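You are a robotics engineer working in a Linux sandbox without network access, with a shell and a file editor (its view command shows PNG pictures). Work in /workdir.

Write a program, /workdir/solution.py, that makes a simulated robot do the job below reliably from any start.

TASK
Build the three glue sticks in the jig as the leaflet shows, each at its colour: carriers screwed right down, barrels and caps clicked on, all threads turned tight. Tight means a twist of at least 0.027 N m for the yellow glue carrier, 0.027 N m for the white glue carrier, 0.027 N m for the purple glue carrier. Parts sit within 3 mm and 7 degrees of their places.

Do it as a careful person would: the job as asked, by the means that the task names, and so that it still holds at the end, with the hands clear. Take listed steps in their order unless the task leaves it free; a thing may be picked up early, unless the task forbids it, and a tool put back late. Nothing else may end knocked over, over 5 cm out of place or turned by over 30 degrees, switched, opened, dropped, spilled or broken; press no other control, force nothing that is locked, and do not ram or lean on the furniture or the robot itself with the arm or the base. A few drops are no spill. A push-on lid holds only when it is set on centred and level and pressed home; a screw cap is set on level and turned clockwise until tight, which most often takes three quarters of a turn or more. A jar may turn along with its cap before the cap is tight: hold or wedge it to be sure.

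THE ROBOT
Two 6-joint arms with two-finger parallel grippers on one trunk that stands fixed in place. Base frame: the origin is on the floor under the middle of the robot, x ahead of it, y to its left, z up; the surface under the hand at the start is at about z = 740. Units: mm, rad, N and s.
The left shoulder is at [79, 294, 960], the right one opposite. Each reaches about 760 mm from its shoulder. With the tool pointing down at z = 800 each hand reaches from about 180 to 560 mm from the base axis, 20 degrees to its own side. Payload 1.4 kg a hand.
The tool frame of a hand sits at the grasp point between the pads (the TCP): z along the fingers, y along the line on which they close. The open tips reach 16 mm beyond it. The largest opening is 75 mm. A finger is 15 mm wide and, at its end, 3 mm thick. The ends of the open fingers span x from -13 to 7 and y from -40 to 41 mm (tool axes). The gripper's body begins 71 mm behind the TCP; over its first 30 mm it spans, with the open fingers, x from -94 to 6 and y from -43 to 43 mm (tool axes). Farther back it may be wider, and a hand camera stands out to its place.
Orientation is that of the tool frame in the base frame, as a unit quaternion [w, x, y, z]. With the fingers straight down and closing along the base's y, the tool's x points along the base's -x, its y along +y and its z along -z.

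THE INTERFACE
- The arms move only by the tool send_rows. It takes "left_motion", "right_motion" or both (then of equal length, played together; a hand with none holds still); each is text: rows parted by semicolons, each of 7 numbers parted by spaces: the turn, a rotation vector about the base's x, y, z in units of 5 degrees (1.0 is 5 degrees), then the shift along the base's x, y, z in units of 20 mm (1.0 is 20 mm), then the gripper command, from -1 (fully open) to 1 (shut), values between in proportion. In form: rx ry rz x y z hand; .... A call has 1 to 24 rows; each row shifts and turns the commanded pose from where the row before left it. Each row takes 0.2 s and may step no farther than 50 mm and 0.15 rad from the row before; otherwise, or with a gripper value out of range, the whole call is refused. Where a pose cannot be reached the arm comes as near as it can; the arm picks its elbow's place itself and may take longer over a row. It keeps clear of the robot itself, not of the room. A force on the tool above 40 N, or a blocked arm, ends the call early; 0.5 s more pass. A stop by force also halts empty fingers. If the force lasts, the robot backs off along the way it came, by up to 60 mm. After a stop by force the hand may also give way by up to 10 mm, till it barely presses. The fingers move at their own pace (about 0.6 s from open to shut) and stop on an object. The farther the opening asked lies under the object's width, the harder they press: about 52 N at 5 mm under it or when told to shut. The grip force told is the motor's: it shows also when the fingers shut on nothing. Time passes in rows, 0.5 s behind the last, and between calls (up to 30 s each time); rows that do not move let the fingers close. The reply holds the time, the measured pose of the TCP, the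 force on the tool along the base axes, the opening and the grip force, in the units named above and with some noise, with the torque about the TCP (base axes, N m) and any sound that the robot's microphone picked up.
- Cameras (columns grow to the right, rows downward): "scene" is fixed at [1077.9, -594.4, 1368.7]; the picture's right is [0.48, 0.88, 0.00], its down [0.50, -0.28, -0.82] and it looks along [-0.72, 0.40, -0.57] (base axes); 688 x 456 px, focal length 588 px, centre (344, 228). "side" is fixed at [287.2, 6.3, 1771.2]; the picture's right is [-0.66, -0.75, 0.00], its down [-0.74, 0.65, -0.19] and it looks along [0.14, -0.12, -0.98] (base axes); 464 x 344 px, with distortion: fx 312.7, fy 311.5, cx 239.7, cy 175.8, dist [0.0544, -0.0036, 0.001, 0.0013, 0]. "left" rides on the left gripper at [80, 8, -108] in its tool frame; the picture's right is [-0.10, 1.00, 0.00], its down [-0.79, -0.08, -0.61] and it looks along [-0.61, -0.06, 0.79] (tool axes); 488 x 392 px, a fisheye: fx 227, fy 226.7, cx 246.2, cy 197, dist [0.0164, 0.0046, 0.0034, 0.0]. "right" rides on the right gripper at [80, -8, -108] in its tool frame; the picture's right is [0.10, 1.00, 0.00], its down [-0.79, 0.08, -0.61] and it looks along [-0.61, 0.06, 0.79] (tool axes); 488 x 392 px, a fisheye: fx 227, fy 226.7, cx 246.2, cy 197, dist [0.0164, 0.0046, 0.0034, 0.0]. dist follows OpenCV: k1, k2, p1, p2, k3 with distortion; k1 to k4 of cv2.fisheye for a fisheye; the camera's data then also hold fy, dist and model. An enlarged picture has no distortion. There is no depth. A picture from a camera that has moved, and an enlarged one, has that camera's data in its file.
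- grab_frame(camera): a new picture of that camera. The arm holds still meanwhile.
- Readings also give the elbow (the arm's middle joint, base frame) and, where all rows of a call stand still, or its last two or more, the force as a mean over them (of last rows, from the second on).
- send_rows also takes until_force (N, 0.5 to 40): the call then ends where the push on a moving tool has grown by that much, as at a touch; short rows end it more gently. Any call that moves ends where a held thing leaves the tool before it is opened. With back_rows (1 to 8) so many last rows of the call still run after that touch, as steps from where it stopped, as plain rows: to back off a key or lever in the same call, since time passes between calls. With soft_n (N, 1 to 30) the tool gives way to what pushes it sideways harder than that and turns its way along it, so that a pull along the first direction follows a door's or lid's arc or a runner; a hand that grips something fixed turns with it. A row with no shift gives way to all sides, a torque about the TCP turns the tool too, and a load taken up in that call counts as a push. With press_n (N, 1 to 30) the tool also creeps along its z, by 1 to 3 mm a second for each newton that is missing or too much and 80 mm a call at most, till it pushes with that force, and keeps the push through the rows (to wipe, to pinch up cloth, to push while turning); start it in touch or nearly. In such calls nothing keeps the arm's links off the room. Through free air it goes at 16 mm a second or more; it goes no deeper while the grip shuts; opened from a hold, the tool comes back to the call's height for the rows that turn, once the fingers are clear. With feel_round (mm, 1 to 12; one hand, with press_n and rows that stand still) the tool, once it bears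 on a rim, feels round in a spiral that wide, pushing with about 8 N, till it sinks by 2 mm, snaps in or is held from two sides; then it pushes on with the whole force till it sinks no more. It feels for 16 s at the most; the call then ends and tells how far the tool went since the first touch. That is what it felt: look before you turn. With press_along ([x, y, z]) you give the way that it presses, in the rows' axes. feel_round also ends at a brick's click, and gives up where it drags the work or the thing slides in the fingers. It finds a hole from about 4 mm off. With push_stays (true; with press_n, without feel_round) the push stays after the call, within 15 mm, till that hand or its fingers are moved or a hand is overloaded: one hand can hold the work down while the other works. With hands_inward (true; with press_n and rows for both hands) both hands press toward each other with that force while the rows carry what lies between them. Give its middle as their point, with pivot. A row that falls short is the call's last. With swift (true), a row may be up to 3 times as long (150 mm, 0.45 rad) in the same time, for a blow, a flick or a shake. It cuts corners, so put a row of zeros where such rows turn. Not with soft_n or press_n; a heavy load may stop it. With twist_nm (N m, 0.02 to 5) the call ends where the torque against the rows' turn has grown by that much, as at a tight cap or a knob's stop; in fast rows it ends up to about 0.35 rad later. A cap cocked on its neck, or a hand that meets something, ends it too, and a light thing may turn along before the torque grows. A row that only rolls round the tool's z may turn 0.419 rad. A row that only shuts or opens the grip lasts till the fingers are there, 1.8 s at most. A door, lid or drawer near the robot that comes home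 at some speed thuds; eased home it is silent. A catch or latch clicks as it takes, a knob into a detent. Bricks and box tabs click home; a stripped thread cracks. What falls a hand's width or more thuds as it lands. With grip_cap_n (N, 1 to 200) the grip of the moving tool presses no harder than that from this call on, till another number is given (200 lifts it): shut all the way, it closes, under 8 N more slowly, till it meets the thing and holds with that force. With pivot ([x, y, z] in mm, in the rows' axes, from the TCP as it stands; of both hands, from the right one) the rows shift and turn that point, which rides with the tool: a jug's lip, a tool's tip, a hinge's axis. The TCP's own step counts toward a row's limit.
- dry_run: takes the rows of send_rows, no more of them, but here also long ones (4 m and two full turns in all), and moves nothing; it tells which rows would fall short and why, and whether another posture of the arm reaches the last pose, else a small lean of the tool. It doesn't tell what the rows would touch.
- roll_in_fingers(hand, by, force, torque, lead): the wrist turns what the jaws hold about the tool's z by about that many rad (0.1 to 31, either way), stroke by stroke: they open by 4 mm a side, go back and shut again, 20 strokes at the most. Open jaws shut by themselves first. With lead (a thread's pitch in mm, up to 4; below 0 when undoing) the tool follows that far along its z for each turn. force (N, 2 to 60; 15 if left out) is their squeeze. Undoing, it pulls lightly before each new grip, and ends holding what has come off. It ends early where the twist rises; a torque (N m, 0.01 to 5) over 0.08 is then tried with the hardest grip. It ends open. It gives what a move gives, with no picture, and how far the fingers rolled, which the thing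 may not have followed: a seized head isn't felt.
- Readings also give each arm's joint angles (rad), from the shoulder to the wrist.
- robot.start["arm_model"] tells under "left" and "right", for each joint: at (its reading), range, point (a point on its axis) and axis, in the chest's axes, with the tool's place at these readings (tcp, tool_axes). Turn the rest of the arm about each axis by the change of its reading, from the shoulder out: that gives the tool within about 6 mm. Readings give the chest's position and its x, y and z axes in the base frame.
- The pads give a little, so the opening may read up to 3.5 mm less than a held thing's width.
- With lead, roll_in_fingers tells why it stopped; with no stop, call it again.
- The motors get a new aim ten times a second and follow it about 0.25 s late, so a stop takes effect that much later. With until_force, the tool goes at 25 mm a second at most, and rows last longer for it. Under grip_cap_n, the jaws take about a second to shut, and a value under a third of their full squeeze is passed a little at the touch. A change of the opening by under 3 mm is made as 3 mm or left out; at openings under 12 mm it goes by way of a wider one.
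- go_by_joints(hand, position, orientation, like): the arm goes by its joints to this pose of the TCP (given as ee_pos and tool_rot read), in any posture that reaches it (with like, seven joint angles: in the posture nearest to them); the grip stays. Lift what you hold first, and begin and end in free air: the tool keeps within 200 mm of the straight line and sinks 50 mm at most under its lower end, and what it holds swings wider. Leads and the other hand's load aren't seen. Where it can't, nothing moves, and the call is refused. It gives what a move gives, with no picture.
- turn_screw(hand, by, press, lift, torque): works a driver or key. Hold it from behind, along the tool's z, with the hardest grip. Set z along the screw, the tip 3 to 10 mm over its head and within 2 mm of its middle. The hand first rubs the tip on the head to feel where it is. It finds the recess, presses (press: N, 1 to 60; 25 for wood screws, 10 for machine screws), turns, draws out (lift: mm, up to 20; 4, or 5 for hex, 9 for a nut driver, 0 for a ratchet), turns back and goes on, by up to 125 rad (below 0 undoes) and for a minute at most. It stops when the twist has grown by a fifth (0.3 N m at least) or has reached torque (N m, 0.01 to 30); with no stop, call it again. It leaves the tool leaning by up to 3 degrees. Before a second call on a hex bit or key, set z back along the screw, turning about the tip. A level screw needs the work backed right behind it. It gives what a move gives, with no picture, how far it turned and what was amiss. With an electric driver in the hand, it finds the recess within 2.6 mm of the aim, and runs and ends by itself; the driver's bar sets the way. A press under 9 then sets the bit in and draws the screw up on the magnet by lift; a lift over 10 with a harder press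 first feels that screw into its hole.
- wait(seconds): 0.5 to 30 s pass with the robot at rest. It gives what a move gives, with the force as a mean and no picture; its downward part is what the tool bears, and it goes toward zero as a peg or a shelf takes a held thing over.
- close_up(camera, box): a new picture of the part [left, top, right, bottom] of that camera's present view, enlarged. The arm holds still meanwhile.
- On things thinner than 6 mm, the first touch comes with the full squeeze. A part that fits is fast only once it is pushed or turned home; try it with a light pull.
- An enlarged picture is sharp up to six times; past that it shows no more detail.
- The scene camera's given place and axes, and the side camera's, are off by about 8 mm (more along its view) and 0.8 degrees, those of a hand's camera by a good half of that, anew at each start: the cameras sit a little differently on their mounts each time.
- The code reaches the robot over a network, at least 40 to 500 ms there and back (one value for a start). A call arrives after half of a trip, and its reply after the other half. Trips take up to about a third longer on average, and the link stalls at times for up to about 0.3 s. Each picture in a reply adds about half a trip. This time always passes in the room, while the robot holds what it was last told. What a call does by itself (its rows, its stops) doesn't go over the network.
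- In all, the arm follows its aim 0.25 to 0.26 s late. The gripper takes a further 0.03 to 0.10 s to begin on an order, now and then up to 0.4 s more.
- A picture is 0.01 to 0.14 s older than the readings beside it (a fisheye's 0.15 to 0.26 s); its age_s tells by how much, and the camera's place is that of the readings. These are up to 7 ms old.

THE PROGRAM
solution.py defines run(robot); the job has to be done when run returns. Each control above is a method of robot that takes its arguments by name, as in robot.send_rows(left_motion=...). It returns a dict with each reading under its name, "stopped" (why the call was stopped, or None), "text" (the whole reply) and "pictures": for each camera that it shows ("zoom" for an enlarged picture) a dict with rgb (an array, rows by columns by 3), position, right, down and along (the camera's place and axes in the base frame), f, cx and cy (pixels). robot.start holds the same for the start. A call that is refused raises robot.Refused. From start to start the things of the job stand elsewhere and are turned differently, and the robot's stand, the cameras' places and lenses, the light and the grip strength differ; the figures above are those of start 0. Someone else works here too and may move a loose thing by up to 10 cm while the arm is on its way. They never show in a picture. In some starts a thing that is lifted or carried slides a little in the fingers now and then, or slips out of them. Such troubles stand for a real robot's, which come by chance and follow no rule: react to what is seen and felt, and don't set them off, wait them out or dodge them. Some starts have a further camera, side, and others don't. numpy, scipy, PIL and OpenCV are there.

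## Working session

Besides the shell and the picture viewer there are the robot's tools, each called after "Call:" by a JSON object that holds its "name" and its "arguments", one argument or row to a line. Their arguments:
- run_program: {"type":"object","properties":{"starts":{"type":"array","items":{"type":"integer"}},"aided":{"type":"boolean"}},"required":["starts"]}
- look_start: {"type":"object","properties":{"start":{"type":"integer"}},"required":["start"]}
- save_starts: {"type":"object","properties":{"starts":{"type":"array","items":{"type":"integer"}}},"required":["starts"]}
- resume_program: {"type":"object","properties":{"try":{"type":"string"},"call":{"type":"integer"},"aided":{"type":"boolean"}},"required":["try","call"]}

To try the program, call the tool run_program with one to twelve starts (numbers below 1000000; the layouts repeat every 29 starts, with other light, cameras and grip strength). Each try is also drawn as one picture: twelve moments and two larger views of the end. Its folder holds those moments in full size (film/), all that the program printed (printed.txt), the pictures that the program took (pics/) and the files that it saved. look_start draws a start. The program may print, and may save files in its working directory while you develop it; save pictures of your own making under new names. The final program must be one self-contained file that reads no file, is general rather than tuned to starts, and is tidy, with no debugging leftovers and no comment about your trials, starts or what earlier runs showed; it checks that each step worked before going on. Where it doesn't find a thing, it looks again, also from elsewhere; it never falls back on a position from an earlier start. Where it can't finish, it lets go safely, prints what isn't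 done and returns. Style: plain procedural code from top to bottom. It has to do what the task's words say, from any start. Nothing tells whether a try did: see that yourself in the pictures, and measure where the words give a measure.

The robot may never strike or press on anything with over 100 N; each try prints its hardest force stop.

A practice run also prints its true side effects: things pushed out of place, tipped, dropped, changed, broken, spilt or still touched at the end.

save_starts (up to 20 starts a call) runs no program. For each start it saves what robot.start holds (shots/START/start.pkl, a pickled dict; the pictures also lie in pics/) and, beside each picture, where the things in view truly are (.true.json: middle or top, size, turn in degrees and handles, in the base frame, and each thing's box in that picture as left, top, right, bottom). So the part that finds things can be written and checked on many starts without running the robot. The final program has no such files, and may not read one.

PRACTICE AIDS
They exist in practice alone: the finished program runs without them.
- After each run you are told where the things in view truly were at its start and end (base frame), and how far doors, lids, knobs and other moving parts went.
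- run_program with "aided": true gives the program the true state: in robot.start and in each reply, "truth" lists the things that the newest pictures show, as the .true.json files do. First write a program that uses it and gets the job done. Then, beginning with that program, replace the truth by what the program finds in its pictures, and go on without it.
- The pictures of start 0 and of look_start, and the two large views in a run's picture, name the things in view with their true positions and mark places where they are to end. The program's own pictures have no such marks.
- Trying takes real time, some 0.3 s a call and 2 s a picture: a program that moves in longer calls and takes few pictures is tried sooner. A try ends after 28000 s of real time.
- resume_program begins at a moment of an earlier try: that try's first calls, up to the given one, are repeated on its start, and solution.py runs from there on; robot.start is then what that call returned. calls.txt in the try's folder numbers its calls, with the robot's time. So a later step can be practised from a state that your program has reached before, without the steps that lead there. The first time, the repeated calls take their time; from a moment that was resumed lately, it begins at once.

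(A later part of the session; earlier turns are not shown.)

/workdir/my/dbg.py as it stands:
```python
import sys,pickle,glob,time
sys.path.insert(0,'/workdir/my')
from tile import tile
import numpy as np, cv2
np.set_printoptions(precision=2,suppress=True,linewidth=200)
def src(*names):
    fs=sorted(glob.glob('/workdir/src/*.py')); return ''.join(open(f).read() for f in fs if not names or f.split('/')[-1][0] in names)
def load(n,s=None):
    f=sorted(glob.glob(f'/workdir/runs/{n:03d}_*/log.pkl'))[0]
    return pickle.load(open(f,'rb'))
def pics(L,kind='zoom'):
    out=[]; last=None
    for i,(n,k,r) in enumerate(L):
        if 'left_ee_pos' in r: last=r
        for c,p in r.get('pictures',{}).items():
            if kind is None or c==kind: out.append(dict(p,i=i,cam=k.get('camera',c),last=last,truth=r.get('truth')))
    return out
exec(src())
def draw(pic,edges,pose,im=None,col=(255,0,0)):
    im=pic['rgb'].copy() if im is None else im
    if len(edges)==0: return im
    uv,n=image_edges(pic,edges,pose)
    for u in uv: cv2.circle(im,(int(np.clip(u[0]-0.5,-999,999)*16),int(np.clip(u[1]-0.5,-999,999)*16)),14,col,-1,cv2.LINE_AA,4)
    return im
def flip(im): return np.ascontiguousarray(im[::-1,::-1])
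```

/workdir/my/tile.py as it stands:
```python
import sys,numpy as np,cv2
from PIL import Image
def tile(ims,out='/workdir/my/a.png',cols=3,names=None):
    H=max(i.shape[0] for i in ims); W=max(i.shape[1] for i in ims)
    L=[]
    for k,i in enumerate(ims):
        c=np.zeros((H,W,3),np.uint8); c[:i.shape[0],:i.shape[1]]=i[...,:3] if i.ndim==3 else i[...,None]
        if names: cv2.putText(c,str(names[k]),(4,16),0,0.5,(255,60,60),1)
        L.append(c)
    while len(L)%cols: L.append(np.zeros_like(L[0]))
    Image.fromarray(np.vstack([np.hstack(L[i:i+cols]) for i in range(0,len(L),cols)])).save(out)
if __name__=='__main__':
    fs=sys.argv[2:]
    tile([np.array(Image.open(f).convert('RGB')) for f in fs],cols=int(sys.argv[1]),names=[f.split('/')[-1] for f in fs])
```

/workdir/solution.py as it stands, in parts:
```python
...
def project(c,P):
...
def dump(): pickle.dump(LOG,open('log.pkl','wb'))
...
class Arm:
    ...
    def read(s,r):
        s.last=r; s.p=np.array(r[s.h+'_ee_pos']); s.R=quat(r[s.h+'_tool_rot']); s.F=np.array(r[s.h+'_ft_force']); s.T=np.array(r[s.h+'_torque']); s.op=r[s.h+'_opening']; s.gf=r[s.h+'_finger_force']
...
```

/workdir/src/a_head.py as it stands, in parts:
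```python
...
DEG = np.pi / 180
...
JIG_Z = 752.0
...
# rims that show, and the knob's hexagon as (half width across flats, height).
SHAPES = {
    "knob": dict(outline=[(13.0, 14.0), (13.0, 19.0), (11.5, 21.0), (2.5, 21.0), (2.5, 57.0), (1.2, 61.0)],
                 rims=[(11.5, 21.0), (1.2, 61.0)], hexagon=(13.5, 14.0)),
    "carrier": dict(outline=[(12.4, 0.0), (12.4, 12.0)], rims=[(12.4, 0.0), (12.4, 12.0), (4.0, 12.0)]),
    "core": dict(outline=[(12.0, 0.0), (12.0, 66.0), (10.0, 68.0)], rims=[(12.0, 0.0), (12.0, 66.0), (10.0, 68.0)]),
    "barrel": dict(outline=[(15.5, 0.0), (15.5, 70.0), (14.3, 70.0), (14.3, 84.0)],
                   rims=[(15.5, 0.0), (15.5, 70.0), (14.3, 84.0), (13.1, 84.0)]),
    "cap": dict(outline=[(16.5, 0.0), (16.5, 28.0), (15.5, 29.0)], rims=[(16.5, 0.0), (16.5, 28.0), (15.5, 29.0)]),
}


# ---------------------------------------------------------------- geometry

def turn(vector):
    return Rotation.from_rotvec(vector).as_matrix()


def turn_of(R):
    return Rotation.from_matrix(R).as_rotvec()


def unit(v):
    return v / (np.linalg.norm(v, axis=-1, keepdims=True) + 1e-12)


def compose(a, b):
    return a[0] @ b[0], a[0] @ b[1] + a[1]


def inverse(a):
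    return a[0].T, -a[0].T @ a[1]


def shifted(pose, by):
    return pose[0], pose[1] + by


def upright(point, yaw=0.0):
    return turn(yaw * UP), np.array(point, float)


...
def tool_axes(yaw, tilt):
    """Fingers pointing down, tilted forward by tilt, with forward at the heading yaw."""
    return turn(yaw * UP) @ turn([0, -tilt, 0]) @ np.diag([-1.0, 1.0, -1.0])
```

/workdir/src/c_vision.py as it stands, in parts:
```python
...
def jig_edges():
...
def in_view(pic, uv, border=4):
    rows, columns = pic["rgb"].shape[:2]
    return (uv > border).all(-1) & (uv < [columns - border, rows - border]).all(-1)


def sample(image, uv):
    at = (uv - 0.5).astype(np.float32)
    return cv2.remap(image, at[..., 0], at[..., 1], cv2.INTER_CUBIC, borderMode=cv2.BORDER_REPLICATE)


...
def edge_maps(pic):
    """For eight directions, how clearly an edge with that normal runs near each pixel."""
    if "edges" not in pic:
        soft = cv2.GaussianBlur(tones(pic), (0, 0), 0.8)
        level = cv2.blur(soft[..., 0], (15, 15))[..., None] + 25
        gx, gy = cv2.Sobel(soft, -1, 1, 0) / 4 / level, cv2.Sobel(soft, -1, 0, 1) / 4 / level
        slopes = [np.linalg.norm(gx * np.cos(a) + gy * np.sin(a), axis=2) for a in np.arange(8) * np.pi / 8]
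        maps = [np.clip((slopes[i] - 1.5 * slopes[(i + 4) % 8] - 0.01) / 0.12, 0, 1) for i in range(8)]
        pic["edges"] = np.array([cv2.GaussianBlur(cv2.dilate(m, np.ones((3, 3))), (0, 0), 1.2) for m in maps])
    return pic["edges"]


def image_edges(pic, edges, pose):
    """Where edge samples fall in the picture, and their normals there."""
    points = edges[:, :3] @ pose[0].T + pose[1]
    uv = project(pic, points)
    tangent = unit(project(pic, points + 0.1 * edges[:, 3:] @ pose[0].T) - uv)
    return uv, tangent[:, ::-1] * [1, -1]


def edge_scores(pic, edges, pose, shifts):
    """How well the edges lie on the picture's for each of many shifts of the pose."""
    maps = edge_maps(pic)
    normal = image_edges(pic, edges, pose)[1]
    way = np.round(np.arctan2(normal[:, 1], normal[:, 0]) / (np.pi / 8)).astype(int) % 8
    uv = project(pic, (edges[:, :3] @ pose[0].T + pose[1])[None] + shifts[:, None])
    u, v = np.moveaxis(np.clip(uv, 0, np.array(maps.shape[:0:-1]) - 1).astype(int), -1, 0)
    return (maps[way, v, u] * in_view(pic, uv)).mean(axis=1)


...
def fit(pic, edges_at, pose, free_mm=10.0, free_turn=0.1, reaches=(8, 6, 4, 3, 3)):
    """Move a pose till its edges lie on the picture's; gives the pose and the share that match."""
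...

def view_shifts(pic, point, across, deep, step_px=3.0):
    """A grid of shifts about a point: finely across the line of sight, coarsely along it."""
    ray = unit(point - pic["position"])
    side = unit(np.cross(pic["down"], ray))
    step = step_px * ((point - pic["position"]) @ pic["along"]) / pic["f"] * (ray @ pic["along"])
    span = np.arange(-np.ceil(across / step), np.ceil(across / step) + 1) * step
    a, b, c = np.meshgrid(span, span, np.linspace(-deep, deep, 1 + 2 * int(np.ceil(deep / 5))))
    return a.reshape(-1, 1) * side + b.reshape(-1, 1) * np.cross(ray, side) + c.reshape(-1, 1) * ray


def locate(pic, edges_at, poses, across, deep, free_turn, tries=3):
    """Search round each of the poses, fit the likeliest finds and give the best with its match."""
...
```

View /workdir/my/a.png

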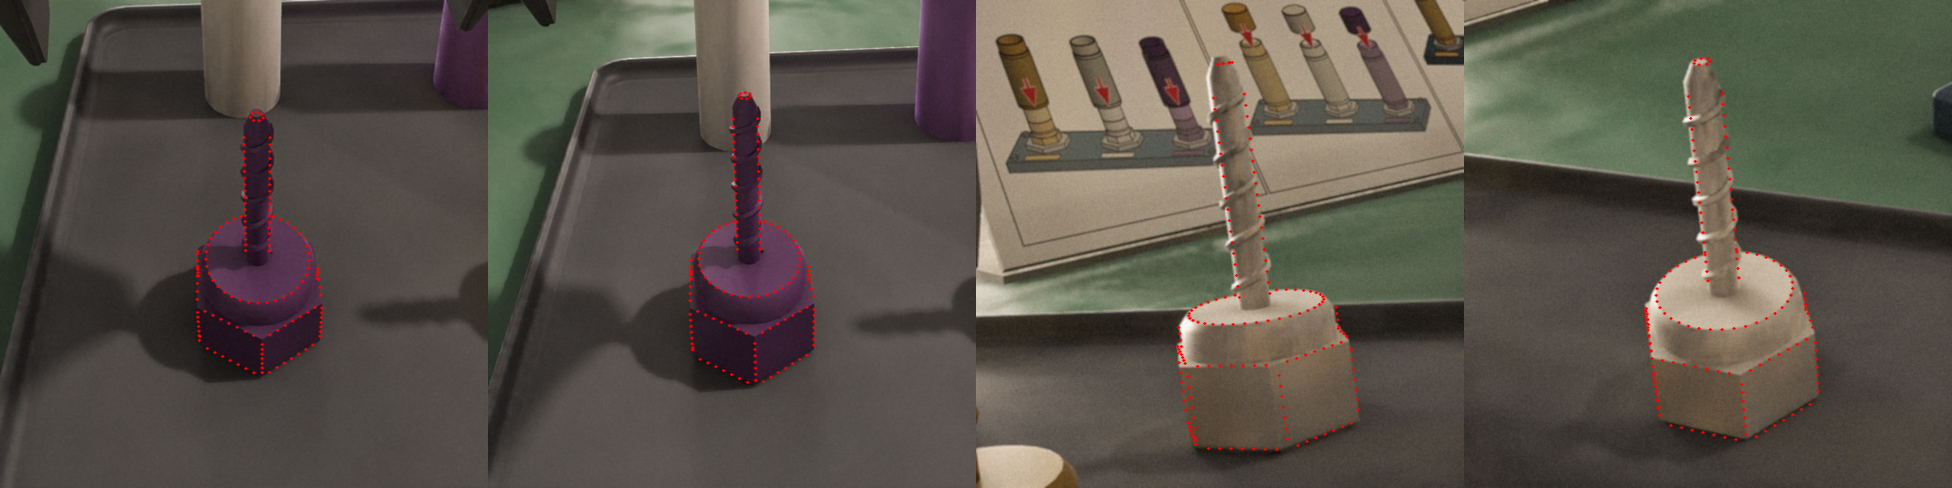

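```bash
cd /workdir; python3 - <<'E'
import re
s=open('src/a_head.py').read()
a=s.index('SHAPES = {'); b=s.index('# ---------------------------------------------------------------- geometry')
s=s[:a]+'''SHAPES = {
    "knob": dict(outline=[(13.1, 13.5), (13.1, 17.5), (11.4, 19.6), (2.55, 19.6), (2.55, 57.0), (1.25, 60.6)],
                 rims=[(11.4, 19.6), (1.25, 60.6)], hexagon=(13.5, 13.5)),
    "carrier": dict(outline=[(12.5, 0.0), (12.5, 12.0)], rims=[(12.5, 0.0), (12.5, 12.0), (4.05, 12.0)]),
    "core": dict(outline=[(12.25, 0.0), (12.25, 65.6), (10.4, 67.6)], rims=[(12.25, 0.0), (12.25, 65.6), (10.4, 67.6)]),
    "barrel": dict(outline=[(15.8, 0.0), (15.8, 69.2), (14.35, 69.2), (14.35, 83.5)],
                   rims=[(15.8, 0.0), (15.8, 69.2), (14.35, 83.5), (13.2, 83.5)]),
    "cap": dict(outline=[(16.5, 0.0), (16.5, 27.75), (15.5, 28.75)], rims=[(16.5, 0.0), (16.5, 27.75), (15.5, 28.75)]),
}


'''+s[b:]
open('src/a_head.py','w').write(s)
E
cat > src/b_arm.py <<'E'
# ---------------------------------------------------------------- the arms

JOINTS = [0, 1, 3, 4, 5, 6]


def camera_pose(pic):
    return np.array([pic["right"], pic["down"], pic["along"]], float).T, np.array(pic["position"], float)


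def make_arm(robot, side):
    start = robot.start
    model = {key: np.array(value, float) for key, value in start["arm_model"][side].items()}
    chest = np.array(start["chest axes"], float).T, np.array(start["chest position"], float)
    arm = SimpleNamespace(robot=robot, side=side, lens=start["pictures"][side], offsets=np.zeros(6))
    arm.axes = unit(model["axis"][JOINTS]) @ chest[0].T
    arm.points = model["point"][JOINTS] @ chest[0].T + chest[1]
    arm.at, arm.limits = model["at"][JOINTS], model["range"][JOINTS]
    arm.tool_at = compose(chest, (Rotation.from_matrix(model["tool_axes"].T).as_matrix(), model["tcp"]))
    take_readings(arm, start)
    arm.mount_given = compose(inverse(arm.read), camera_pose(arm.lens))
    arm.mount = arm.mount_given
    arm.aim, arm.width = arm.read, arm.opening
    arm.sightings = []
    return arm


def take_readings(arm, reply):
    w, x, y, z = reply[arm.side + "_tool_rot"]
    arm.read = Rotation.from_quat([x, y, z, w]).as_matrix(), np.array(reply[arm.side + "_ee_pos"], float)
    arm.joints = np.array(reply[arm.side + "_joint angles"], float)[JOINTS]
    arm.force = np.array(reply[arm.side + "_ft_force"], float)
    arm.opening, arm.squeeze = reply[arm.side + "_opening"], reply[arm.side + "_finger_force"]


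def forward(arm, joints):
    """The tool's pose at these joint angles, and its slopes (shift, then turn) by each joint."""
    chain, axes, points = (np.eye(3), np.zeros(3)), [], []
    for axis, point, R in zip(arm.axes, arm.points, turn(arm.axes * (joints - arm.at)[:, None])):
        axes.append(chain[0] @ axis)
        points.append(chain[0] @ point + chain[1])
        chain = compose(chain, (R, point - R @ point))
    pose = compose(chain, arm.tool_at)
    return pose, np.c_[np.cross(axes, pose[1] - np.array(points)), axes].T


def solve_joints(arm, pose):
    """Joint angles for a pose of the tool, and whether they reach it."""
    joints, scale = arm.at.copy(), np.array([200, 200, 200, 1, 1, 1])
    for _ in range(40):
        (R, p), slopes = forward(arm, joints)
        miss, slopes = np.r_[pose[1] - p, turn_of(pose[0] @ R.T)] / scale, slopes / scale[:, None]
        if np.linalg.norm(miss) < 1e-3:
            return joints, True
        change = slopes.T @ np.linalg.solve(slopes @ slopes.T + 2e-3 * np.eye(6), miss)
        joints = np.clip(joints + change / max(1, abs(change).max() / 0.4), *arm.limits.T)
    return joints, False


def correction(arm, joints, offsets):
    """The motion that takes the hand from where it is read to where it truly is."""
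    return compose(forward(arm, joints + offsets)[0], inverse(forward(arm, joints)[0]))


def tool_pose(arm):
    return compose(correction(arm, arm.joints, arm.offsets), arm.read)


def as_read(arm, pose):
    joints = solve_joints(arm, pose)[0] - arm.offsets
    return compose(inverse(correction(arm, joints, arm.offsets)), pose)


def heading(arm, point):
    return np.arctan2(*(point - arm.points[0])[1::-1])


def distance(arm, point):
    return np.hypot(*(point - arm.points[0])[:2])


def rows_between(a, b, step_mm, step_turn):
    spin, shift = turn_of(b[0] @ a[0].T), b[1] - a[1]
    count = int(max(1, np.ceil(np.linalg.norm(shift) / step_mm), np.ceil(np.linalg.norm(spin) / step_turn)))
    return [np.r_[spin / (5 * DEG), shift / 20] / count] * count


def send(arm, rows, **options):
    """Play rows at the present grip; after a stop or a press the aim is where the tool stands."""
    grip = float(np.clip(1 - 2 * arm.width / 75, -1, 1))
    for first in range(0, len(rows), 24):
        part = rows[first:first + 24]
        text = "; ".join(" ".join("%.5f" % value for value in (*row, grip)) for row in part)
        reply = arm.robot.send_rows(**{arm.side + "_motion": text}, **options)
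        take_readings(arm, reply)
        for row in part:
            arm.aim = turn(row[:3] * 5 * DEG) @ arm.aim[0], arm.aim[1] + row[3:] * 20
        if reply["stopped"] or "press_n" in options or "soft_n" in options:
            arm.aim = arm.read
        if reply["stopped"]:
            break
    return reply


STILL = np.zeros(6)


def move(arm, *poses, step_mm=30.0, step_turn=0.12, rest=0, **options):
    """Take the tool in straight lines through true poses."""
    rows, last = [], arm.aim
    for pose in poses:
        goal = as_read(arm, pose)
        rows += rows_between(last, goal, step_mm, step_turn)
        last = goal
    return send(arm, rows + [STILL] * rest, **options)


def set_grip(arm, width, **options):
    arm.width = width
    return send(arm, [STILL], **options)


# ---------------------------------------------------------------- the hand cameras

def placed(pic, pose):
    (right, down, along), position = pose[0].T, pose[1]
    return dict(pic, right=right, down=down, along=along, position=position)


def with_true_pose(arm, pic):
    arm.read = compose(camera_pose(pic), inverse(arm.mount_given))
    return dict(placed(pic, compose(tool_pose(arm), arm.mount)), read=arm.read, joints=arm.joints)


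def wide_picture(arm):
    return with_true_pose(arm, arm.robot.grab_frame(camera=arm.side)["pictures"][arm.side])


def close_picture(arm, point, radius):
    """An enlarged picture of the ball of this radius round a point."""
    lens = placed(arm.lens, compose(tool_pose(arm), arm.mount))
    size = np.array(lens["rgb"].shape[1::-1])
    half = np.clip(lens["f"] * np.arctan(radius / np.linalg.norm(point - lens["position"])), 42, 150)
    middle = np.clip(project(lens, point), half, size - half)
    box = [int(value) for value in (*(middle - half), *(middle + half))]
    return with_true_pose(arm, arm.robot.close_up(camera=arm.side, box=box)["pictures"]["zoom"])


E
cat > src/d_jig.py <<'E'
# ---------------------------------------------------------------- the jig, and calibration on it

def plane_grid(x_range, y_range, z, step):
    x, y = np.meshgrid(np.arange(*x_range, step), np.arange(*y_range, step), indexing="ij")
    return np.dstack([x, y, np.full(x.shape, z)])


def hues(rgb):
    """Red and blue against green, on a log scale."""
    logs = np.log(np.maximum(rgb.astype(np.float32), 0) + 8)
    return logs[..., 0] - logs[..., 1], logs[..., 2] - logs[..., 1]


def blue_plate(pic):
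    """Where a wide picture shows the jig's blue plate."""
    grid = plane_grid((280, 720), (-560, 220), JIG_Z, 4.0)
    uv = project(pic, grid)
    red, blue = hues(sample(pic["rgb"], uv))
    bluish = np.clip(blue - abs(red + 0.3), -0.3, 0.4) * in_view(pic, uv)
    score = cv2.blur(bluish, (56, 17)) - cv2.blur(bluish, (66, 33))
    return grid[np.unravel_index(score.argmax(), score.shape)]


def find_jig(arm):
    """The jig's pose as this arm's camera sees it from where it is, or None."""
    guess = blue_plate(wide_picture(arm))
    pic = close_picture(arm, guess, 135)
    edges = jig_edges()
    poses = [(turn([a * DEG, 0, b * DEG]), guess) for a in (-4, 0, 4) for b in range(-12, 13, 4)]
    pose, match = locate(pic, lambda _: edges, poses, 24, 0.1 * np.linalg.norm(guess - pic["position"]), 0.1, 5)
    pose, match = fit(pic, lambda _: edges, pose)
    return (pic, pose) if match > 0.6 else None


E
cat > my/dev.py <<'E'
import pickle, time, traceback
LOG=[]
np.set_printoptions(precision=2,suppress=True,linewidth=200)
def extra(r): return ' | '.join(l for l in r['text'].split('\n') if not l.startswith(('left_','right_','time_s','chest','right joints','left joints')))
class Rec:
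    def __init__(s,robot): s.r=robot; s.start=robot.start; s.Refused=robot.Refused; s.say=False; s.last=robot.start; LOG.append(('start',{},robot.start))
    def __getattr__(s,n):
        def f(**k):
            r=getattr(s.r,n)(**k); LOG.append((n,k,r)); s.last=r
            if 'time_s' in r:
                h=k.get('hand') or ('left' if 'left_motion' in k else 'right')
                if s.say or r['stopped'] or extra(r):
                    print('  [%d %.0fs]'%(len(LOG)-1,r['time_s']),n,h[0],{a:b for a,b in k.items() if 'motion' not in a},r[h+'_ee_pos'],'F',r[h+'_ft_force'],'T',r[h+'_torque'],'op',r[h+'_opening'],r[h+'_finger_force'],r['stopped'] or '',extra(r)[:400])
            return r
        return f
NOTES=[]
def truth(r): return {t['name']:t for t in r.get('truth',[])}
NAMES={'knob':'twist knob','carrier':'glue carrier','core':'glue core','barrel':'stick barrel','cap':'sample cap'}
def run(robot):
    robot=Rec(robot)
    try: body(robot)
    except Exception: traceback.print_exc(file=__import__('sys').stdout)
    finally:
        pickle.dump(LOG,open('log.pkl','wb')); pickle.dump(NOTES,open('notes.pkl','wb'))
        print('.\n'*700)
E
cat > my/e4.py <<'E'
def body(robot):
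    rng=np.random.default_rng(1)
    for side,y in (('right',-220),('left',60)):
        arm=make_arm(robot,side); home=arm.read
        P=np.array([370,y,960.])
        move(arm,(tool_axes(heading(arm,P),12*DEG),P),rest=2)
        found=find_jig(arm)
        if found is None: print('no jig'); continue
        pic,jig=found; print(side,jig[1],np.degrees(turn_of(jig[0])))
        NOTES.append((side,'jig',pic,jig))
        P=np.array([400,-300 if side=='right' else 200,930.])
        move(arm,(tool_axes(heading(arm,P),0),P),rest=2)
        for w in (75,50,25):
            set_grip(arm,w); send(arm,[STILL]*2)
            t=tool_pose(arm); pic=close_picture(arm,t[1]-t[0][:,2]*8,48); NOTES.append((side,'fingers',pic,arm.opening,arm.mount_given))
        set_grip(arm,75)
        edges=jig_edges(); n=0
        while n<(14 if side=='right' else 8):
            P=jig[1]+[rng.uniform(-90,0),rng.uniform(-80,110) if side=='right' else rng.uniform(60,160),rng.uniform(110 if side=='right' else 125,170)]
            pose=(tool_axes(np.clip(heading(arm,P)+rng.uniform(-40,40)*DEG,-0.8,0.8),rng.uniform(5,35)*DEG),P)
            q,ok=solve_joints(arm,pose)
            if not ok or q[2]<0.6: continue
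            n+=1
            move(arm,pose,rest=2)
            pic=close_picture(arm,jig[1],110)
            p,m=locate(pic,lambda _:edges,[jig],14,10,0.1); p,m=fit(pic,lambda _:edges,p)
            print(p[1],np.degrees(turn_of(p[0])),round(m,2))
            if m>0.7: NOTES.append((side,'jig',pic,p))
        move(arm,home)
E
cat > mk.sh <<'E'
#!/bin/bash
cd /workdir; cat src/*.py my/dev.py my/$1.py > solution.py; python3 -m py_compile solution.py
E
chmod +x mk.sh; ./mk.sh e4
```

```text
(no output)
```

Call:
{"name": "run_program", "arguments": {
  "starts": [2,8,25,6]
}}

```text
start 2: the program ran to its end; ended at 17 s after 6 calls; force stops 0; side effects: none; picture: runs/009_start2/film.png
truly, at the start (base frame, mm): yellow twist knob middle [391.0, 172.0, 774.0], turned -66.0 degrees; yellow glue core middle [495.0, 137.0, 778.0], turned -66.0 degrees; white twist knob middle [423.0, 104.0, 774.0], turned -66.0 degrees; white glue core middle [433.0, 273.0, 778.0], turned -66.0 degrees; purple twist knob middle [360.0, 240.0, 774.0], turned -66.0 degrees; purple glue core middle [464.0, 205.0, 778.0], turned -66.0 degrees; yellow glue carrier middle [350.0, 70.0, 750.0], turned -66.0 degrees; yellow stick barrel middle [460.0, -398.0, 786.0], turned -102.0 degrees; yellow sample cap middle [331.0, -447.0, 758.0], turned -102.0 degrees; white glue carrier middle [319.0, 139.0, 750.0], turned -66.0 degrees; white stick barrel middle [476.0, -324.0, 786.0], turned -102.0 degrees; white sample cap middle [363.0, -300.0, 758.0], turned -102.0 degrees; purple glue carrier middle [288.0, 207.0, 750.0], turned -66.0 degrees; purple stick barrel middle [444.0, -471.0, 786.0], turned -102.0 degrees; purple sample cap middle [347.0, -373.0, 758.0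], turned -102.0 degrees; kitting tray middle [401.0, -385.0, 745.0], turned -102.0 degrees
truly, at the end (base frame, mm): yellow twist knob middle [391.0, 172.0, 774.0], turned -66.0 degrees; yellow glue core middle [495.0, 137.0, 778.0], turned -66.0 degrees; white twist knob middle [423.0, 104.0, 774.0], turned -66.0 degrees; white glue core middle [433.0, 273.0, 778.0], turned -66.0 degrees; purple twist knob middle [360.0, 240.0, 774.0], turned -66.0 degrees; purple glue core middle [464.0, 205.0, 778.0], turned -66.0 degrees; yellow glue carrier middle [350.0, 70.0, 750.0], turned -66.0 degrees; yellow stick barrel middle [460.0, -398.0, 786.0], turned -102.0 degrees; yellow sample cap middle [331.0, -447.0, 758.0], turned -102.0 degrees; white glue carrier middle [319.0, 139.0, 750.0], turned -66.0 degrees; white stick barrel middle [476.0, -324.0, 786.0], turned -102.0 degrees; white sample cap middle [363.0, -300.0, 758.0], turned -102.0 degrees; purple glue carrier middle [288.0, 207.0, 750.0], turned -66.0 degrees; purple stick barrel middle [444.0, -471.0, 786.0], turned -102.0 degrees; purple sample cap middle [347.0, -373.0, 758.0], turned -102.0 degrees; kitting tray middle [391.0, 172.0, 745.0], turned -66.0 degrees
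no jig
no jig
.
.
.
.
.
.
.
.
.
.
.
.
.
.
.
.
.
.
.
.
.
.
.
.
.
.
.
.
.
.
.
.
.
.
.
.
.
.
.
.
.
.
.
.
.
.
.
.
.
.
.
.
.
.
.
.
.
.
.
.
.
.
.
.
.
.
.
.
.
.
.
.
.
.
.
.
.
.
.
.
.
.
.
.
.
.
.
.
.
.
.
.
.
.
.
.
.
.
.
.
.
.
.
.
.
.
.
.
.
.
.
.
.
.
.
.
.
.
.
.
.
.
.
.
.
.
.
.
.
.
.
.
.
.
.
.
.
.
.
.
.
.
.
.
.
.
.
.
.
.
.
.
.
.
.
.
.
.
.
.
.
.
.
.
.
.
.
.
.
.
.
.
.
.
.
.
.
.
.
.
.
.
.
.
.
.
.
.
.
.
.
.
.
.
.
.
.
.
.
.
.
.
.
.
.
.
.
.
.
.
.
.
.
.
.
.
.
.
.
.
.
.
.
.
.
.
.
.
.
.
.
.
.
.
.
.
.
.
.
.
.
.
.
.
.
.
.
.
.
.
.
.
.
.
.
.
.
.
.
.
.
.
.
.
.
.
.
.
.
.
.
.
.
.
.
.
.
.
.
.
.
.
.
.
.
.
.
.
.
.
.
.
.
.
.
.
.
.
.
.
.
.
.
.
.
.
.
.
.
.
.
.
.
.
.
.
.
.
.
.
.
.
.
.
.
.
.
.
.
.
.
.
.
.
.
.
.
.
.
.
.
.
.
.
.
.
.
.
.
.
.
.
.
.
.
.
.
.
.
.
.
.
.
.
.
.
.
.
.
.
.
.
.
.
.
.
.
.
.
.
.
.
.
.
.
.
.
.
.
.
.
.
.
.
.
.
.
.
.
.
.
.
.
.
.
.
.
.
.
.
.
.
.
.
.
.
.
.
.
.
.
.
.
.
.
.
.
.
.
.
.
.
.
.
.
.
.
.
.
.
.
.
.
.
.
.
.
.
.
.
.
.
.
.
.
.
.
.
.
.
.
.
.
.
.
.
.
.
.
.
.
.
.
.
.
.
.
.
.
.
.
.
.
.
.
.
.
.
.
.
.
.
.
.
.
.
.
.
.
.
.
.
.
.
.
.
.
.
.
.
.
.
.
.
.
.
.
.
.
.
.
.
.
.
.
.
.
.
.
.
.
.
.
.
.
.
.
.
.
.
.
.
.
.
.
.
.
.
.
.
.
.
.
.
.
.
.
.
.
.
.
.
.
.
.
.
.
.
.
.
.
.
.
.
.
.
.
.
.
.
.
.
.
.
.
.
.
.
.
.
.
.
.
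.
.
.
.
.
.
.
.
.
.
.
.
.
.
.
.
.
.
.
.
.
.
.
.
.
.
.
.
.
.
.
.
.
.
.
.
.
.
.
.
.
.
.
.
.
.
.
.
.
.
.
.
.
.
.
.
.
.
.
.
.
.
.
.
.
.
.
.
.
.
.
.
.
.
.
.
.
.
.
.
.
.
.
.
.
.
.
.
.
.
.
.
.
.
.
.
.
.
.
.
.
.
.
.
.
.
.

start 8: the program ran to its end; ended at 17 s after 6 calls; force stops 0; side effects: none; picture: runs/009_start8/film.png
truly, at the start (base frame, mm): yellow twist knob middle [493.0, 174.0, 774.0], turned -81.0 degrees; yellow glue core middle [583.0, 112.0, 778.0], turned -81.0 degrees; white twist knob middle [504.0, 100.0, 774.0], turned -81.0 degrees; white glue core middle [561.0, 260.0, 778.0], turned -81.0 degrees; purple twist knob middle [482.0, 248.0, 774.0], turned -81.0 degrees; purple glue core middle [572.0, 186.0, 778.0], turned -81.0 degrees; yellow glue carrier middle [425.0, 88.0, 750.0], turned -81.0 degrees; yellow stick barrel middle [539.0, -386.0, 786.0], turned -95.0 degrees; yellow sample cap middle [418.0, -452.0, 758.0], turned -95.0 degrees; white glue carrier middle [414.0, 162.0, 750.0], turned -81.0 degrees; white stick barrel middle [545.0, -312.0, 786.0], turned -95.0 degrees; white sample cap middle [431.0, -302.0, 758.0], turned -95.0 degrees; purple glue carrier middle [402.0, 236.0, 750.0], turned -81.0 degrees; purple stick barrel middle [533.0, -461.0, 786.0], turned -95.0 degrees; purple sample cap middle [424.0, -377.0, 758.0], turned -95.0 degrees; kitting tray middle [479.0, -381.0, 745.0], turned -95.0 degrees
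truly, at the end (base frame, mm): yellow twist knob middle [493.0, 174.0, 774.0], turned -81.0 degrees; yellow glue core middle [583.0, 112.0, 778.0], turned -81.0 degrees; white twist knob middle [504.0, 100.0, 774.0], turned -81.0 degrees; white glue core middle [561.0, 260.0, 778.0], turned -81.0 degrees; purple twist knob middle [482.0, 248.0, 774.0], turned -81.0 degrees; purple glue core middle [572.0, 186.0, 778.0], turned -81.0 degrees; yellow glue carrier middle [425.0, 88.0, 750.0], turned -81.0 degrees; yellow stick barrel middle [539.0, -386.0, 786.0], turned -95.0 degrees; yellow sample cap middle [418.0, -452.0, 758.0], turned -95.0 degrees; white glue carrier middle [414.0, 162.0, 750.0], turned -81.0 degrees; white stick barrel middle [545.0, -312.0, 786.0], turned -95.0 degrees; white sample cap middle [431.0, -302.0, 758.0], turned -95.0 degrees; purple glue carrier middle [402.0, 236.0, 750.0], turned -81.0 degrees; purple stick barrel middle [533.0, -461.0, 786.0], turned -95.0 degrees; purple sample cap middle [424.0, -377.0, 758.0], turned -95.0 degrees; kitting tray middle [493.0, 174.0, 745.0], turned -81.0 degrees
no jig
no jig
.
.
.
.
.
.
.
.
.
.
.
.
.
.
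.
.
.
.
.
.
.
.
.
.
.
.
.
.
.
.
.
.
.
.
.
.
.
.
.
.
.
.
.
.
.
.
.
.
.
.
.
.
.
.
.
.
.
.
.
.
.
.
.
.
.
.
.
.
.
.
.
.
.
.
.
.
.
.
.
.
.
.
.
.
.
.
.
.
.
.
.
.
.
.
.
.
.
.
.
.
.
.
.
.
.
.
.
.
.
.
.
.
.
.
.
.
.
.
.
.
.
.
.
.
.
.
.
.
.
.
.
.
.
.
.
.
.
.
.
.
.
.
.
.
.
.
.
.
.
.
.
.
.
.
.
.
.
.
.
.
.
.
.
.
.
.
.
.
.
.
.
.
.
.
.
.
.
.
.
.
.
.
.
.
.
.
.
.
.
.
.
.
.
.
.
.
.
.
.
.
.
.
.
.
.
.
.
.
.
.
.
.
.
.
.
.
.
.
.
.
.
.
.
.
.
.
.
.
.
.
.
.
.
.
.
.
.
.
.
.
.
.
.
.
.
.
.
.
.
.
.
.
.
.
.
.
.
.
.
.
.
.
.
.
.
.
.
.
.
.
.
.
.
.
.
.
.
.
.
.
.
.
.
.
.
.
.
.
.
.
.
.
.
.
.
.
.
.
.
.
.
.
.
.
.
.
.
.
.
.
.
.
.
.
.
.
.
.
.
.
.
.
.
.
.
.
.
.
.
.
.
.
.
.
.
.
.
.
.
.
.
.
.
.
.
.
.
.
.
.
.
.
.
.
.
.
.
.
.
.
.
.
.
.
.
.
.
.
.
.
.
.
.
.
.
.
.
.
.
.
.
.
.
.
.
.
.
.
.
.
.
.
.
.
.
.
.
.
.
.
.
.
.
.
.
.
.
.
.
.
.
.
.
.
.
.
.
.
.
.
.
.
.
.
.
.
.
.
.
.
.
.
.
.
.
.
.
.
.
.
.
.
.
.
.
.
.
.
.
.
.
.
.
.
.
.
.
.
.
.
.
.
.
.
.
.
.
.
.
.
.
.
.
.
.
.
.
.
.
.
.
.
.
.
.
.
.
.
.
.
.
.
.
.
.
.
.
.
.
.
.
.
.
.
.
.
.
.
.
.
.
.
.
.
.
.
.
.
.
.
.
.
.
.
.
.
.
.
.
.
.
.
.
.
.
.
.
.
.
.
.
.
.
.
.
.
.
.
.
.
.
.
.
.
.
.
.
.
.
.
.
.
.
.
.
.
.
.
.
.
.
.
.
.
.
.
.
.
.
.
.
.
.
.
.
.
.
.
.
.
.
.
.
.
.
.
.
.
.
.
.
.
.
.
.
.
.
.
.
.
.
.
.
.
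.
.
.
.
.
.
.
.
.
.
.
.
.
.
.
.
.
.
.
.
.
.
.
.
.
.
.
.
.
.
.
.
.
.
.
.
.
.
.
.
.
.
.
.
.
.
.
.
.
.
.
.
.
.
.
.
.
.
.
.
.
.
.
.
.
.
.
.
.
.
.
.
.
.
.
.
.
.
.
.
.
.
.
.
.
.

start 25: the program ran to its end; ended at 16 s after 6 calls; force stops 0; side effects: none; picture: runs/009_start25/film.png
truly, at the start (base frame, mm): yellow twist knob middle [476.0, 83.0, 774.0], turned -64.0 degrees; yellow glue core middle [581.0, 51.0, 778.0], turned -64.0 degrees; white twist knob middle [509.0, 16.0, 774.0], turned -64.0 degrees; white glue core middle [515.0, 186.0, 778.0], turned -64.0 degrees; purple twist knob middle [443.0, 150.0, 774.0], turned -64.0 degrees; purple glue core middle [548.0, 118.0, 778.0], turned -64.0 degrees; yellow glue carrier middle [437.0, -19.0, 750.0], turned -64.0 degrees; yellow stick barrel middle [583.0, -522.0, 786.0], turned -93.0 degrees; yellow sample cap middle [465.0, -591.0, 758.0], turned -93.0 degrees; white glue carrier middle [404.0, 48.0, 750.0], turned -64.0 degrees; white stick barrel middle [587.0, -447.0, 786.0], turned -93.0 degrees; white sample cap middle [473.0, -441.0, 758.0], turned -93.0 degrees; purple glue carrier middle [371.0, 115.0, 750.0], turned -64.0 degrees; purple stick barrel middle [580.0, -597.0, 786.0], turned -93.0 degrees; purple sample cap middle [469.0, -516.0, 758.0], turned -93.0 degrees; kitting tray middle [476.0, 83.0, 745.0], turned -64.0 degrees
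truly, at the end (base frame, mm): yellow twist knob middle [476.0, 83.0, 774.0], turned -64.0 degrees; yellow glue core middle [581.0, 51.0, 778.0], turned -64.0 degrees; white twist knob middle [509.0, 16.0, 774.0], turned -64.0 degrees; white glue core middle [515.0, 186.0, 778.0], turned -64.0 degrees; purple twist knob middle [443.0, 150.0, 774.0], turned -64.0 degrees; purple glue core middle [548.0, 118.0, 778.0], turned -64.0 degrees; yellow glue carrier middle [437.0, -19.0, 750.0], turned -64.0 degrees; yellow stick barrel middle [583.0, -522.0, 786.0], turned -93.0 degrees; yellow sample cap middle [465.0, -591.0, 758.0], turned -93.0 degrees; white glue carrier middle [404.0, 48.0, 750.0], turned -64.0 degrees; white stick barrel middle [587.0, -447.0, 786.0], turned -93.0 degrees; white sample cap middle [473.0, -441.0, 758.0], turned -93.0 degrees; purple glue carrier middle [371.0, 115.0, 750.0], turned -64.0 degrees; purple stick barrel middle [580.0, -597.0, 786.0], turned -93.0 degrees; purple sample cap middle [469.0, -516.0, 758.0], turned -93.0 degrees; kitting tray middle [476.0, 83.0, 745.0], turned -64.0 degrees
no jig
no jig
.
.
.
.
.
.
.
.
.
.
.
.
.
.
.
.
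.
.
.
.
.
.
.
.
.
.
.
.
.
.
.
.
.
.
.
.
.
.
.
.
.
.
.
.
.
.
.
.
.
.
.
.
.
.
.
.
.
.
.
.
.
.
.
.
.
.
.
.
.
.
.
.
.
.
.
.
.
.
.
.
.
.
.
.
.
.
.
.
.
.
.
.
.
.
.
.
.
.
.
.
.
.
.
.
.
.
.
.
.
.
.
.
.
.
.
.
.
.
.
.
.
.
.
.
.
.
.
.
.
.
.
.
.
.
.
.
.
.
.
.
.
.
.
.
.
.
.
.
.
.
.
.
.
.
.
.
.
.
.
.
.
.
.
.
.
.
.
.
.
.
.
.
.
.
.
.
.
.
.
.
.
.
.
.
.
.
.
.
.
.
.
.
.
.
.
.
.
.
.
.
.
.
.
.
.
.
.
.
.
.
.
.
.
.
.
.
.
.
.
.
.
.
.
.
.
.
.
.
.
.
.
.
.
.
.
.
.
.
.
.
.
.
.
.
.
.
.
.
.
.
.
.
.
.
.
.
.
.
.
.
.
.
.
.
.
.
.
.
.
.
.
.
.
.
.
.
.
.
.
.
.
.
.
.
.
.
.
.
.
.
.
.
.
.
.
.
.
.
.
.
.
.
.
.
.
.
.
.
.
.
.
.
.
.
.
.
.
.
.
.
.
.
.
.
.
.
.
.
.
.
.
.
.
.
.
.
.
.
.
.
.
.
.
.
.
.
.
.
.
.
.
.
.
.
.
.
.
.
.
.
.
.
.
.
.
.
.
.
.
.
.
.
.
.
.
.
.
.
.
.
.
.
.
.
.
.
.
.
.
.
.
.
.
.
.
.
.
.
.
.
.
.
.
.
.
.
.
.
.
.
.
.
.
.
.
.
.
.
.
.
.
.
.
.
.
.
.
.
.
.
.
.
.
.
.
.
.
.
.
.
.
.
.
.
.
.
.
.
.
.
.
.
.
.
.
.
.
.
.
.
.
.
.
.
.
.
.
.
.
.
.
.
.
.
.
.
.
.
.
.
.
.
.
.
.
.
.
.
.
.
.
.
.
.
.
.
.
.
.
.
.
.
.
.
.
.
.
.
.
.
.
.
.
.
.
.
.
.
.
.
.
.
.
.
.
.
.
.
.
.
.
.
.
.
.
.
.
.
.
.
.
.
.
.
.
.
.
.
.
.
.
.
.
.
.
.
.
.
.
.
.
.
.
.
.
.
.
.
.
.
.
.
.
.
.
.
.
.
.
.
.
.
.
.
.
.
.
.
.
.
.
.
.
.
.
.
.
.
.
.
.
.
.
.
.
.
.
.
.
.
.
.
.
.
.
.
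.
.
.
.
.
.
.
.
.
.
.
.
.
.
.
.
.
.
.
.
.
.
.
.
.
.
.
.
.
.
.
.
.
.
.
.
.
.
.
.
.
.
.
.
.
.
.
.
.
.
.
.
.
.
.
.
.
.
.
.
.
.
.
.
.
.
.
.
.
.
.
.
.
.
.
.
.
.
.
.
.
.
.
.

start 6: the program did not end by itself; ended at 16 s after 6 calls; force stops 0; side effects: none; picture: runs/009_start6/film.png
truly, at the start (base frame, mm): yellow twist knob middle [472.0, 179.0, 774.0], turned -108.0 degrees; yellow glue core middle [524.0, 83.0, 778.0], turned -108.0 degrees; white twist knob middle [448.0, 108.0, 774.0], turned -108.0 degrees; white glue core middle [571.0, 225.0, 778.0], turned -108.0 degrees; purple twist knob middle [495.0, 250.0, 774.0], turned -108.0 degrees; purple glue core middle [548.0, 154.0, 778.0], turned -108.0 degrees; yellow glue carrier middle [372.0, 133.0, 750.0], turned -108.0 degrees; yellow stick barrel middle [527.0, -457.0, 786.0], turned -82.0 degrees; yellow sample cap middle [424.0, -548.0, 758.0], turned -82.0 degrees; white glue carrier middle [396.0, 204.0, 750.0], turned -108.0 degrees; white stick barrel middle [516.0, -383.0, 786.0], turned -82.0 degrees; white sample cap middle [402.0, -400.0, 758.0], turned -82.0 degrees; purple glue carrier middle [420.0, 275.0, 750.0], turned -108.0 degrees; purple stick barrel middle [538.0, -532.0, 786.0], turned -82.0 degrees; purple sample cap middle [413.0, -474.0, 758.0], turned -82.0 degrees; kitting tray middle [468.0, -466.0, 745.0], turned -82.0 degrees
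truly, at the end (base frame, mm): yellow twist knob middle [472.0, 179.0, 774.0], turned -108.0 degrees; yellow glue core middle [524.0, 83.0, 778.0], turned -108.0 degrees; white twist knob middle [448.0, 108.0, 774.0], turned -108.0 degrees; white glue core middle [571.0, 225.0, 778.0], turned -108.0 degrees; purple twist knob middle [495.0, 250.0, 774.0], turned -108.0 degrees; purple glue core middle [548.0, 154.0, 778.0], turned -108.0 degrees; yellow glue carrier middle [372.0, 133.0, 750.0], turned -108.0 degrees; yellow stick barrel middle [527.0, -457.0, 786.0], turned -82.0 degrees; yellow sample cap middle [424.0, -548.0, 758.0], turned -82.0 degrees; white glue carrier middle [396.0, 204.0, 750.0], turned -108.0 degrees; white stick barrel middle [516.0, -383.0, 786.0], turned -82.0 degrees; white sample cap middle [402.0, -400.0, 758.0], turned -82.0 degrees; purple glue carrier middle [420.0, 275.0, 750.0], turned -108.0 degrees; purple stick barrel middle [538.0, -532.0, 786.0], turned -82.0 degrees; purple sample cap middle [413.0, -474.0, 758.0], turned -82.0 degrees; kitting tray middle [472.0, 179.0, 745.0], turned -108.0 degrees
no jig
```

```bash
cd /workdir; python3 - <<'E'
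s=open('my/dev.py').read()
s=s.replace("""        print('.\\n'*700)\n""","")
s=s.replace("    robot=Rec(robot)\n","    import sys\n    sys.stdout=open('out.txt','w',buffering=1)\n    robot=Rec(robot)\n")
open('my/dev.py','w').write(s)
s=open('my/dbg.py').read()
s=s.replace("f'/workdir/runs/{n:03d}_*/log.pkl'","f'/workdir/runs/{n:03d}_start{\"*\" if s is None else s}/log.pkl'")
open('my/dbg.py','w').write(s)
E
tail -n 5 runs/009_start6/printed.txt; cat runs/009_start6/calls.txt; cd my; python3 - <<'E'
from dbg import *
ims=[]
for s in (2,8):
    L=load(9,s); Z=pics(L,None)[4:]
    for w,z in (Z[:2],Z[2:]):
        g=blue_plate(w); print(g)
        ims+=[draw(w,jig_edges(),upright(g)),draw(z,jig_edges(),upright(g))]
tile(ims,cols=4)
E
```

```text
no jig
1 2.4 s send_rows
2 2.5 s grab_frame
3 2.7 s close_up
4 15.3 s send_rows
5 15.4 s grab_frame
6 15.6 s close_up
[ 280. -432.  752.]
[280. 216. 752.]
[ 280. -428.  752.]
[280. 216. 752.]
```

View /workdir/my/a.png

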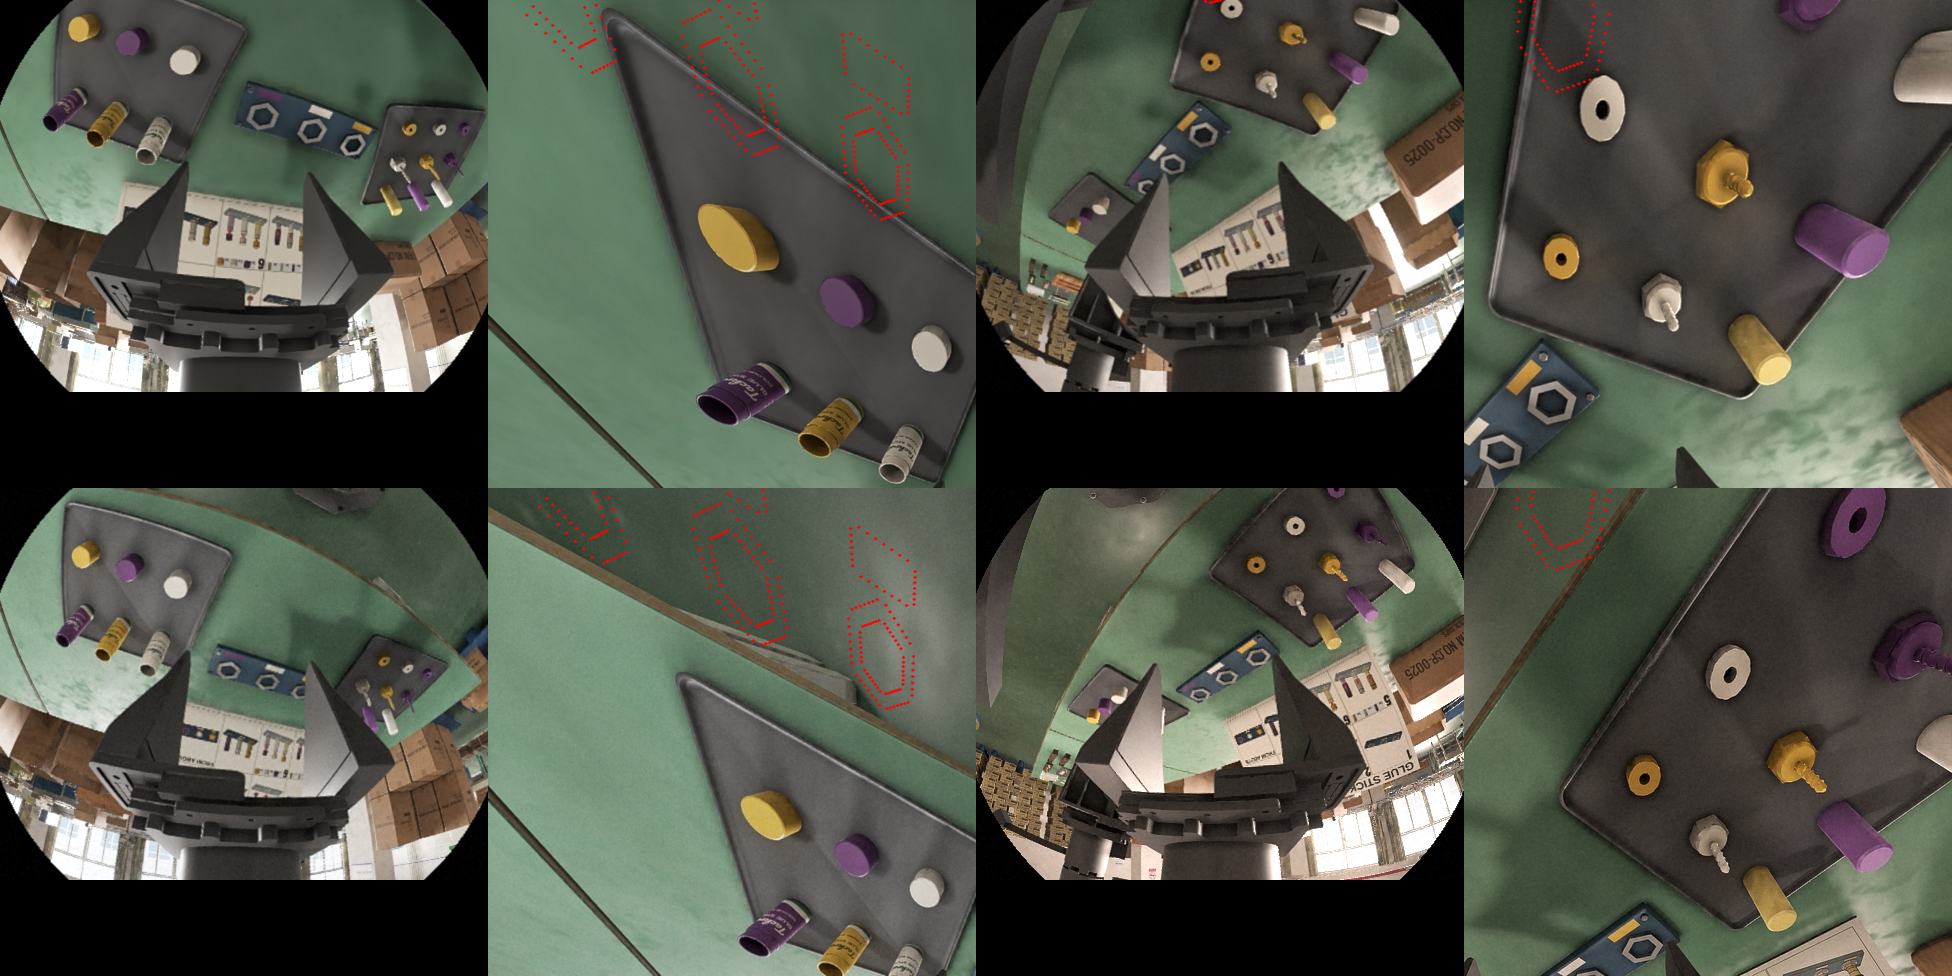

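```bash
cd /workdir; python3 - <<'E'
s=open('src/c_vision.py').read()
a=s.index('def view_shifts'); 
s=s[:a]+'''def best_shift(pic, edges, pose, across):
    """The shift across the view, up to so many mm, that lays the edges best on the picture's."""
    maps = edge_maps(pic)
    uv, normal = image_edges(pic, edges, pose)
    gain = pic["f"] / ((edges[:, :3] @ pose[0].T + pose[1] - pic["position"]) @ pic["along"])
    step = 3 / gain.mean()
    span = np.arange(-np.ceil(across / step), np.ceil(across / step) + 1) * step
    u, v = (np.clip(uv[:, i, None] + gain[:, None] * span, 0, maps.shape[2 - i] - 1).astype(int) for i in (0, 1))
    scores = maps[direction(normal)[:, None, None], v[:, :, None], u[:, None, :]].mean(axis=0)
    row, column = np.unravel_index(scores.argmax(), scores.shape)
    return scores.max(), shifted(pose, span[column] * pic["right"] + span[row] * pic["down"])


def locate(pic, edges_at, poses, across, deep, free_turn, tries=3):
    """Search round each of the poses, fit the likeliest finds and give the best with its match."""
    finds = []
    for pose in poses:
        edges, ray = edges_at(pose), pose[1] - pic["position"]
        count = 1 + 2 * int(np.ceil(deep / (0.025 * np.linalg.norm(ray))))
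        if len(edges) >= 12:
            finds += [best_shift(pic, edges[::1 + len(edges) // 120], shifted(pose, depth * unit(ray)), across)
                      for depth in np.linspace(-deep, deep, count)]
    finds.sort(key=lambda find: -find[0])
    fits = [fit(pic, edges_at, pose, 10.0, free_turn) for _, pose in finds[:tries]]
    return max(fits, key=lambda result: result[1], default=(poses[0], 0.0))


'''
s=s.replace('''def edge_scores(pic, edges, pose, shifts):
    """How well the edges lie on the picture's for each of many shifts of the pose."""
    maps = edge_maps(pic)
    normal = image_edges(pic, edges, pose)[1]
    way = np.round(np.arctan2(normal[:, 1], normal[:, 0]) / (np.pi / 8)).astype(int) % 8
''','''def direction(normal):
    return np.round(np.arctan2(normal[:, 1], normal[:, 0]) / (np.pi / 8)).astype(int) % 8


def edge_scores(pic, edges, pose, shifts):
    """How well the edges lie on the picture's for each of many shifts of the pose."""
    maps, way = edge_maps(pic), direction(image_edges(pic, edges, pose)[1])
''')
s=s.replace('''for m in maps])
''','''for m in maps])
        pic["edges"][:, [0, -1]] = pic["edges"][:, :, [0, -1]] = 0
''')
s=s.replace("    return (maps[way, v, u] * in_view(pic, uv)).mean(axis=1)","    return maps[way, v, u].mean(axis=1)")
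open('src/c_vision.py','w').write(s)
s=open('src/d_jig.py').read()
s=s.replace('''    bluish = np.clip(blue - abs(red + 0.3), -0.3, 0.4) * in_view(pic, uv)
    score = cv2.blur(bluish, (56, 17)) - cv2.blur(bluish, (66, 33))
''','''    bluish = np.clip(np.minimum(blue + 0.05, -red - 0.05), 0, 0.15) * in_view(pic, uv)
    score = sum(weight * cv2.blur(bluish, size, borderType=cv2.BORDER_CONSTANT)
                for weight, size in ((1, (56, 17)), (-1, (66, 33))))
''')
open('src/d_jig.py','w').write(s)
s=open('my/e4.py').read()
s=s.replace("(('right',-220),('left',60))","(('right',-220),('left',40))").replace("move(arm,(tool_axes(heading(arm,P),12*DEG),P),rest=2)","move(arm,(tool_axes(heading(arm,P)-(0.2 if side=='left' else 0),22*DEG),P+[20,0,20]),rest=2)")
open('my/e4.py','w').write(s)
E
cd my; python3 - <<'E'
from dbg import *
import dbg
for s in (2,8,25):
    L=load(9,s); Z=pics(L,None)[4:]
    for w,z in (Z[:2],Z[2:]):
        print(blue_plate(w))
E
cd ..; ./mk.sh e4
```

```text
[ 408. -100.  752.]
[416. -96. 752.]
[ 564. -116.  752.]
[532. -84. 752.]
[ 484. -204.  752.]
[ 516. -184.  752.]
```

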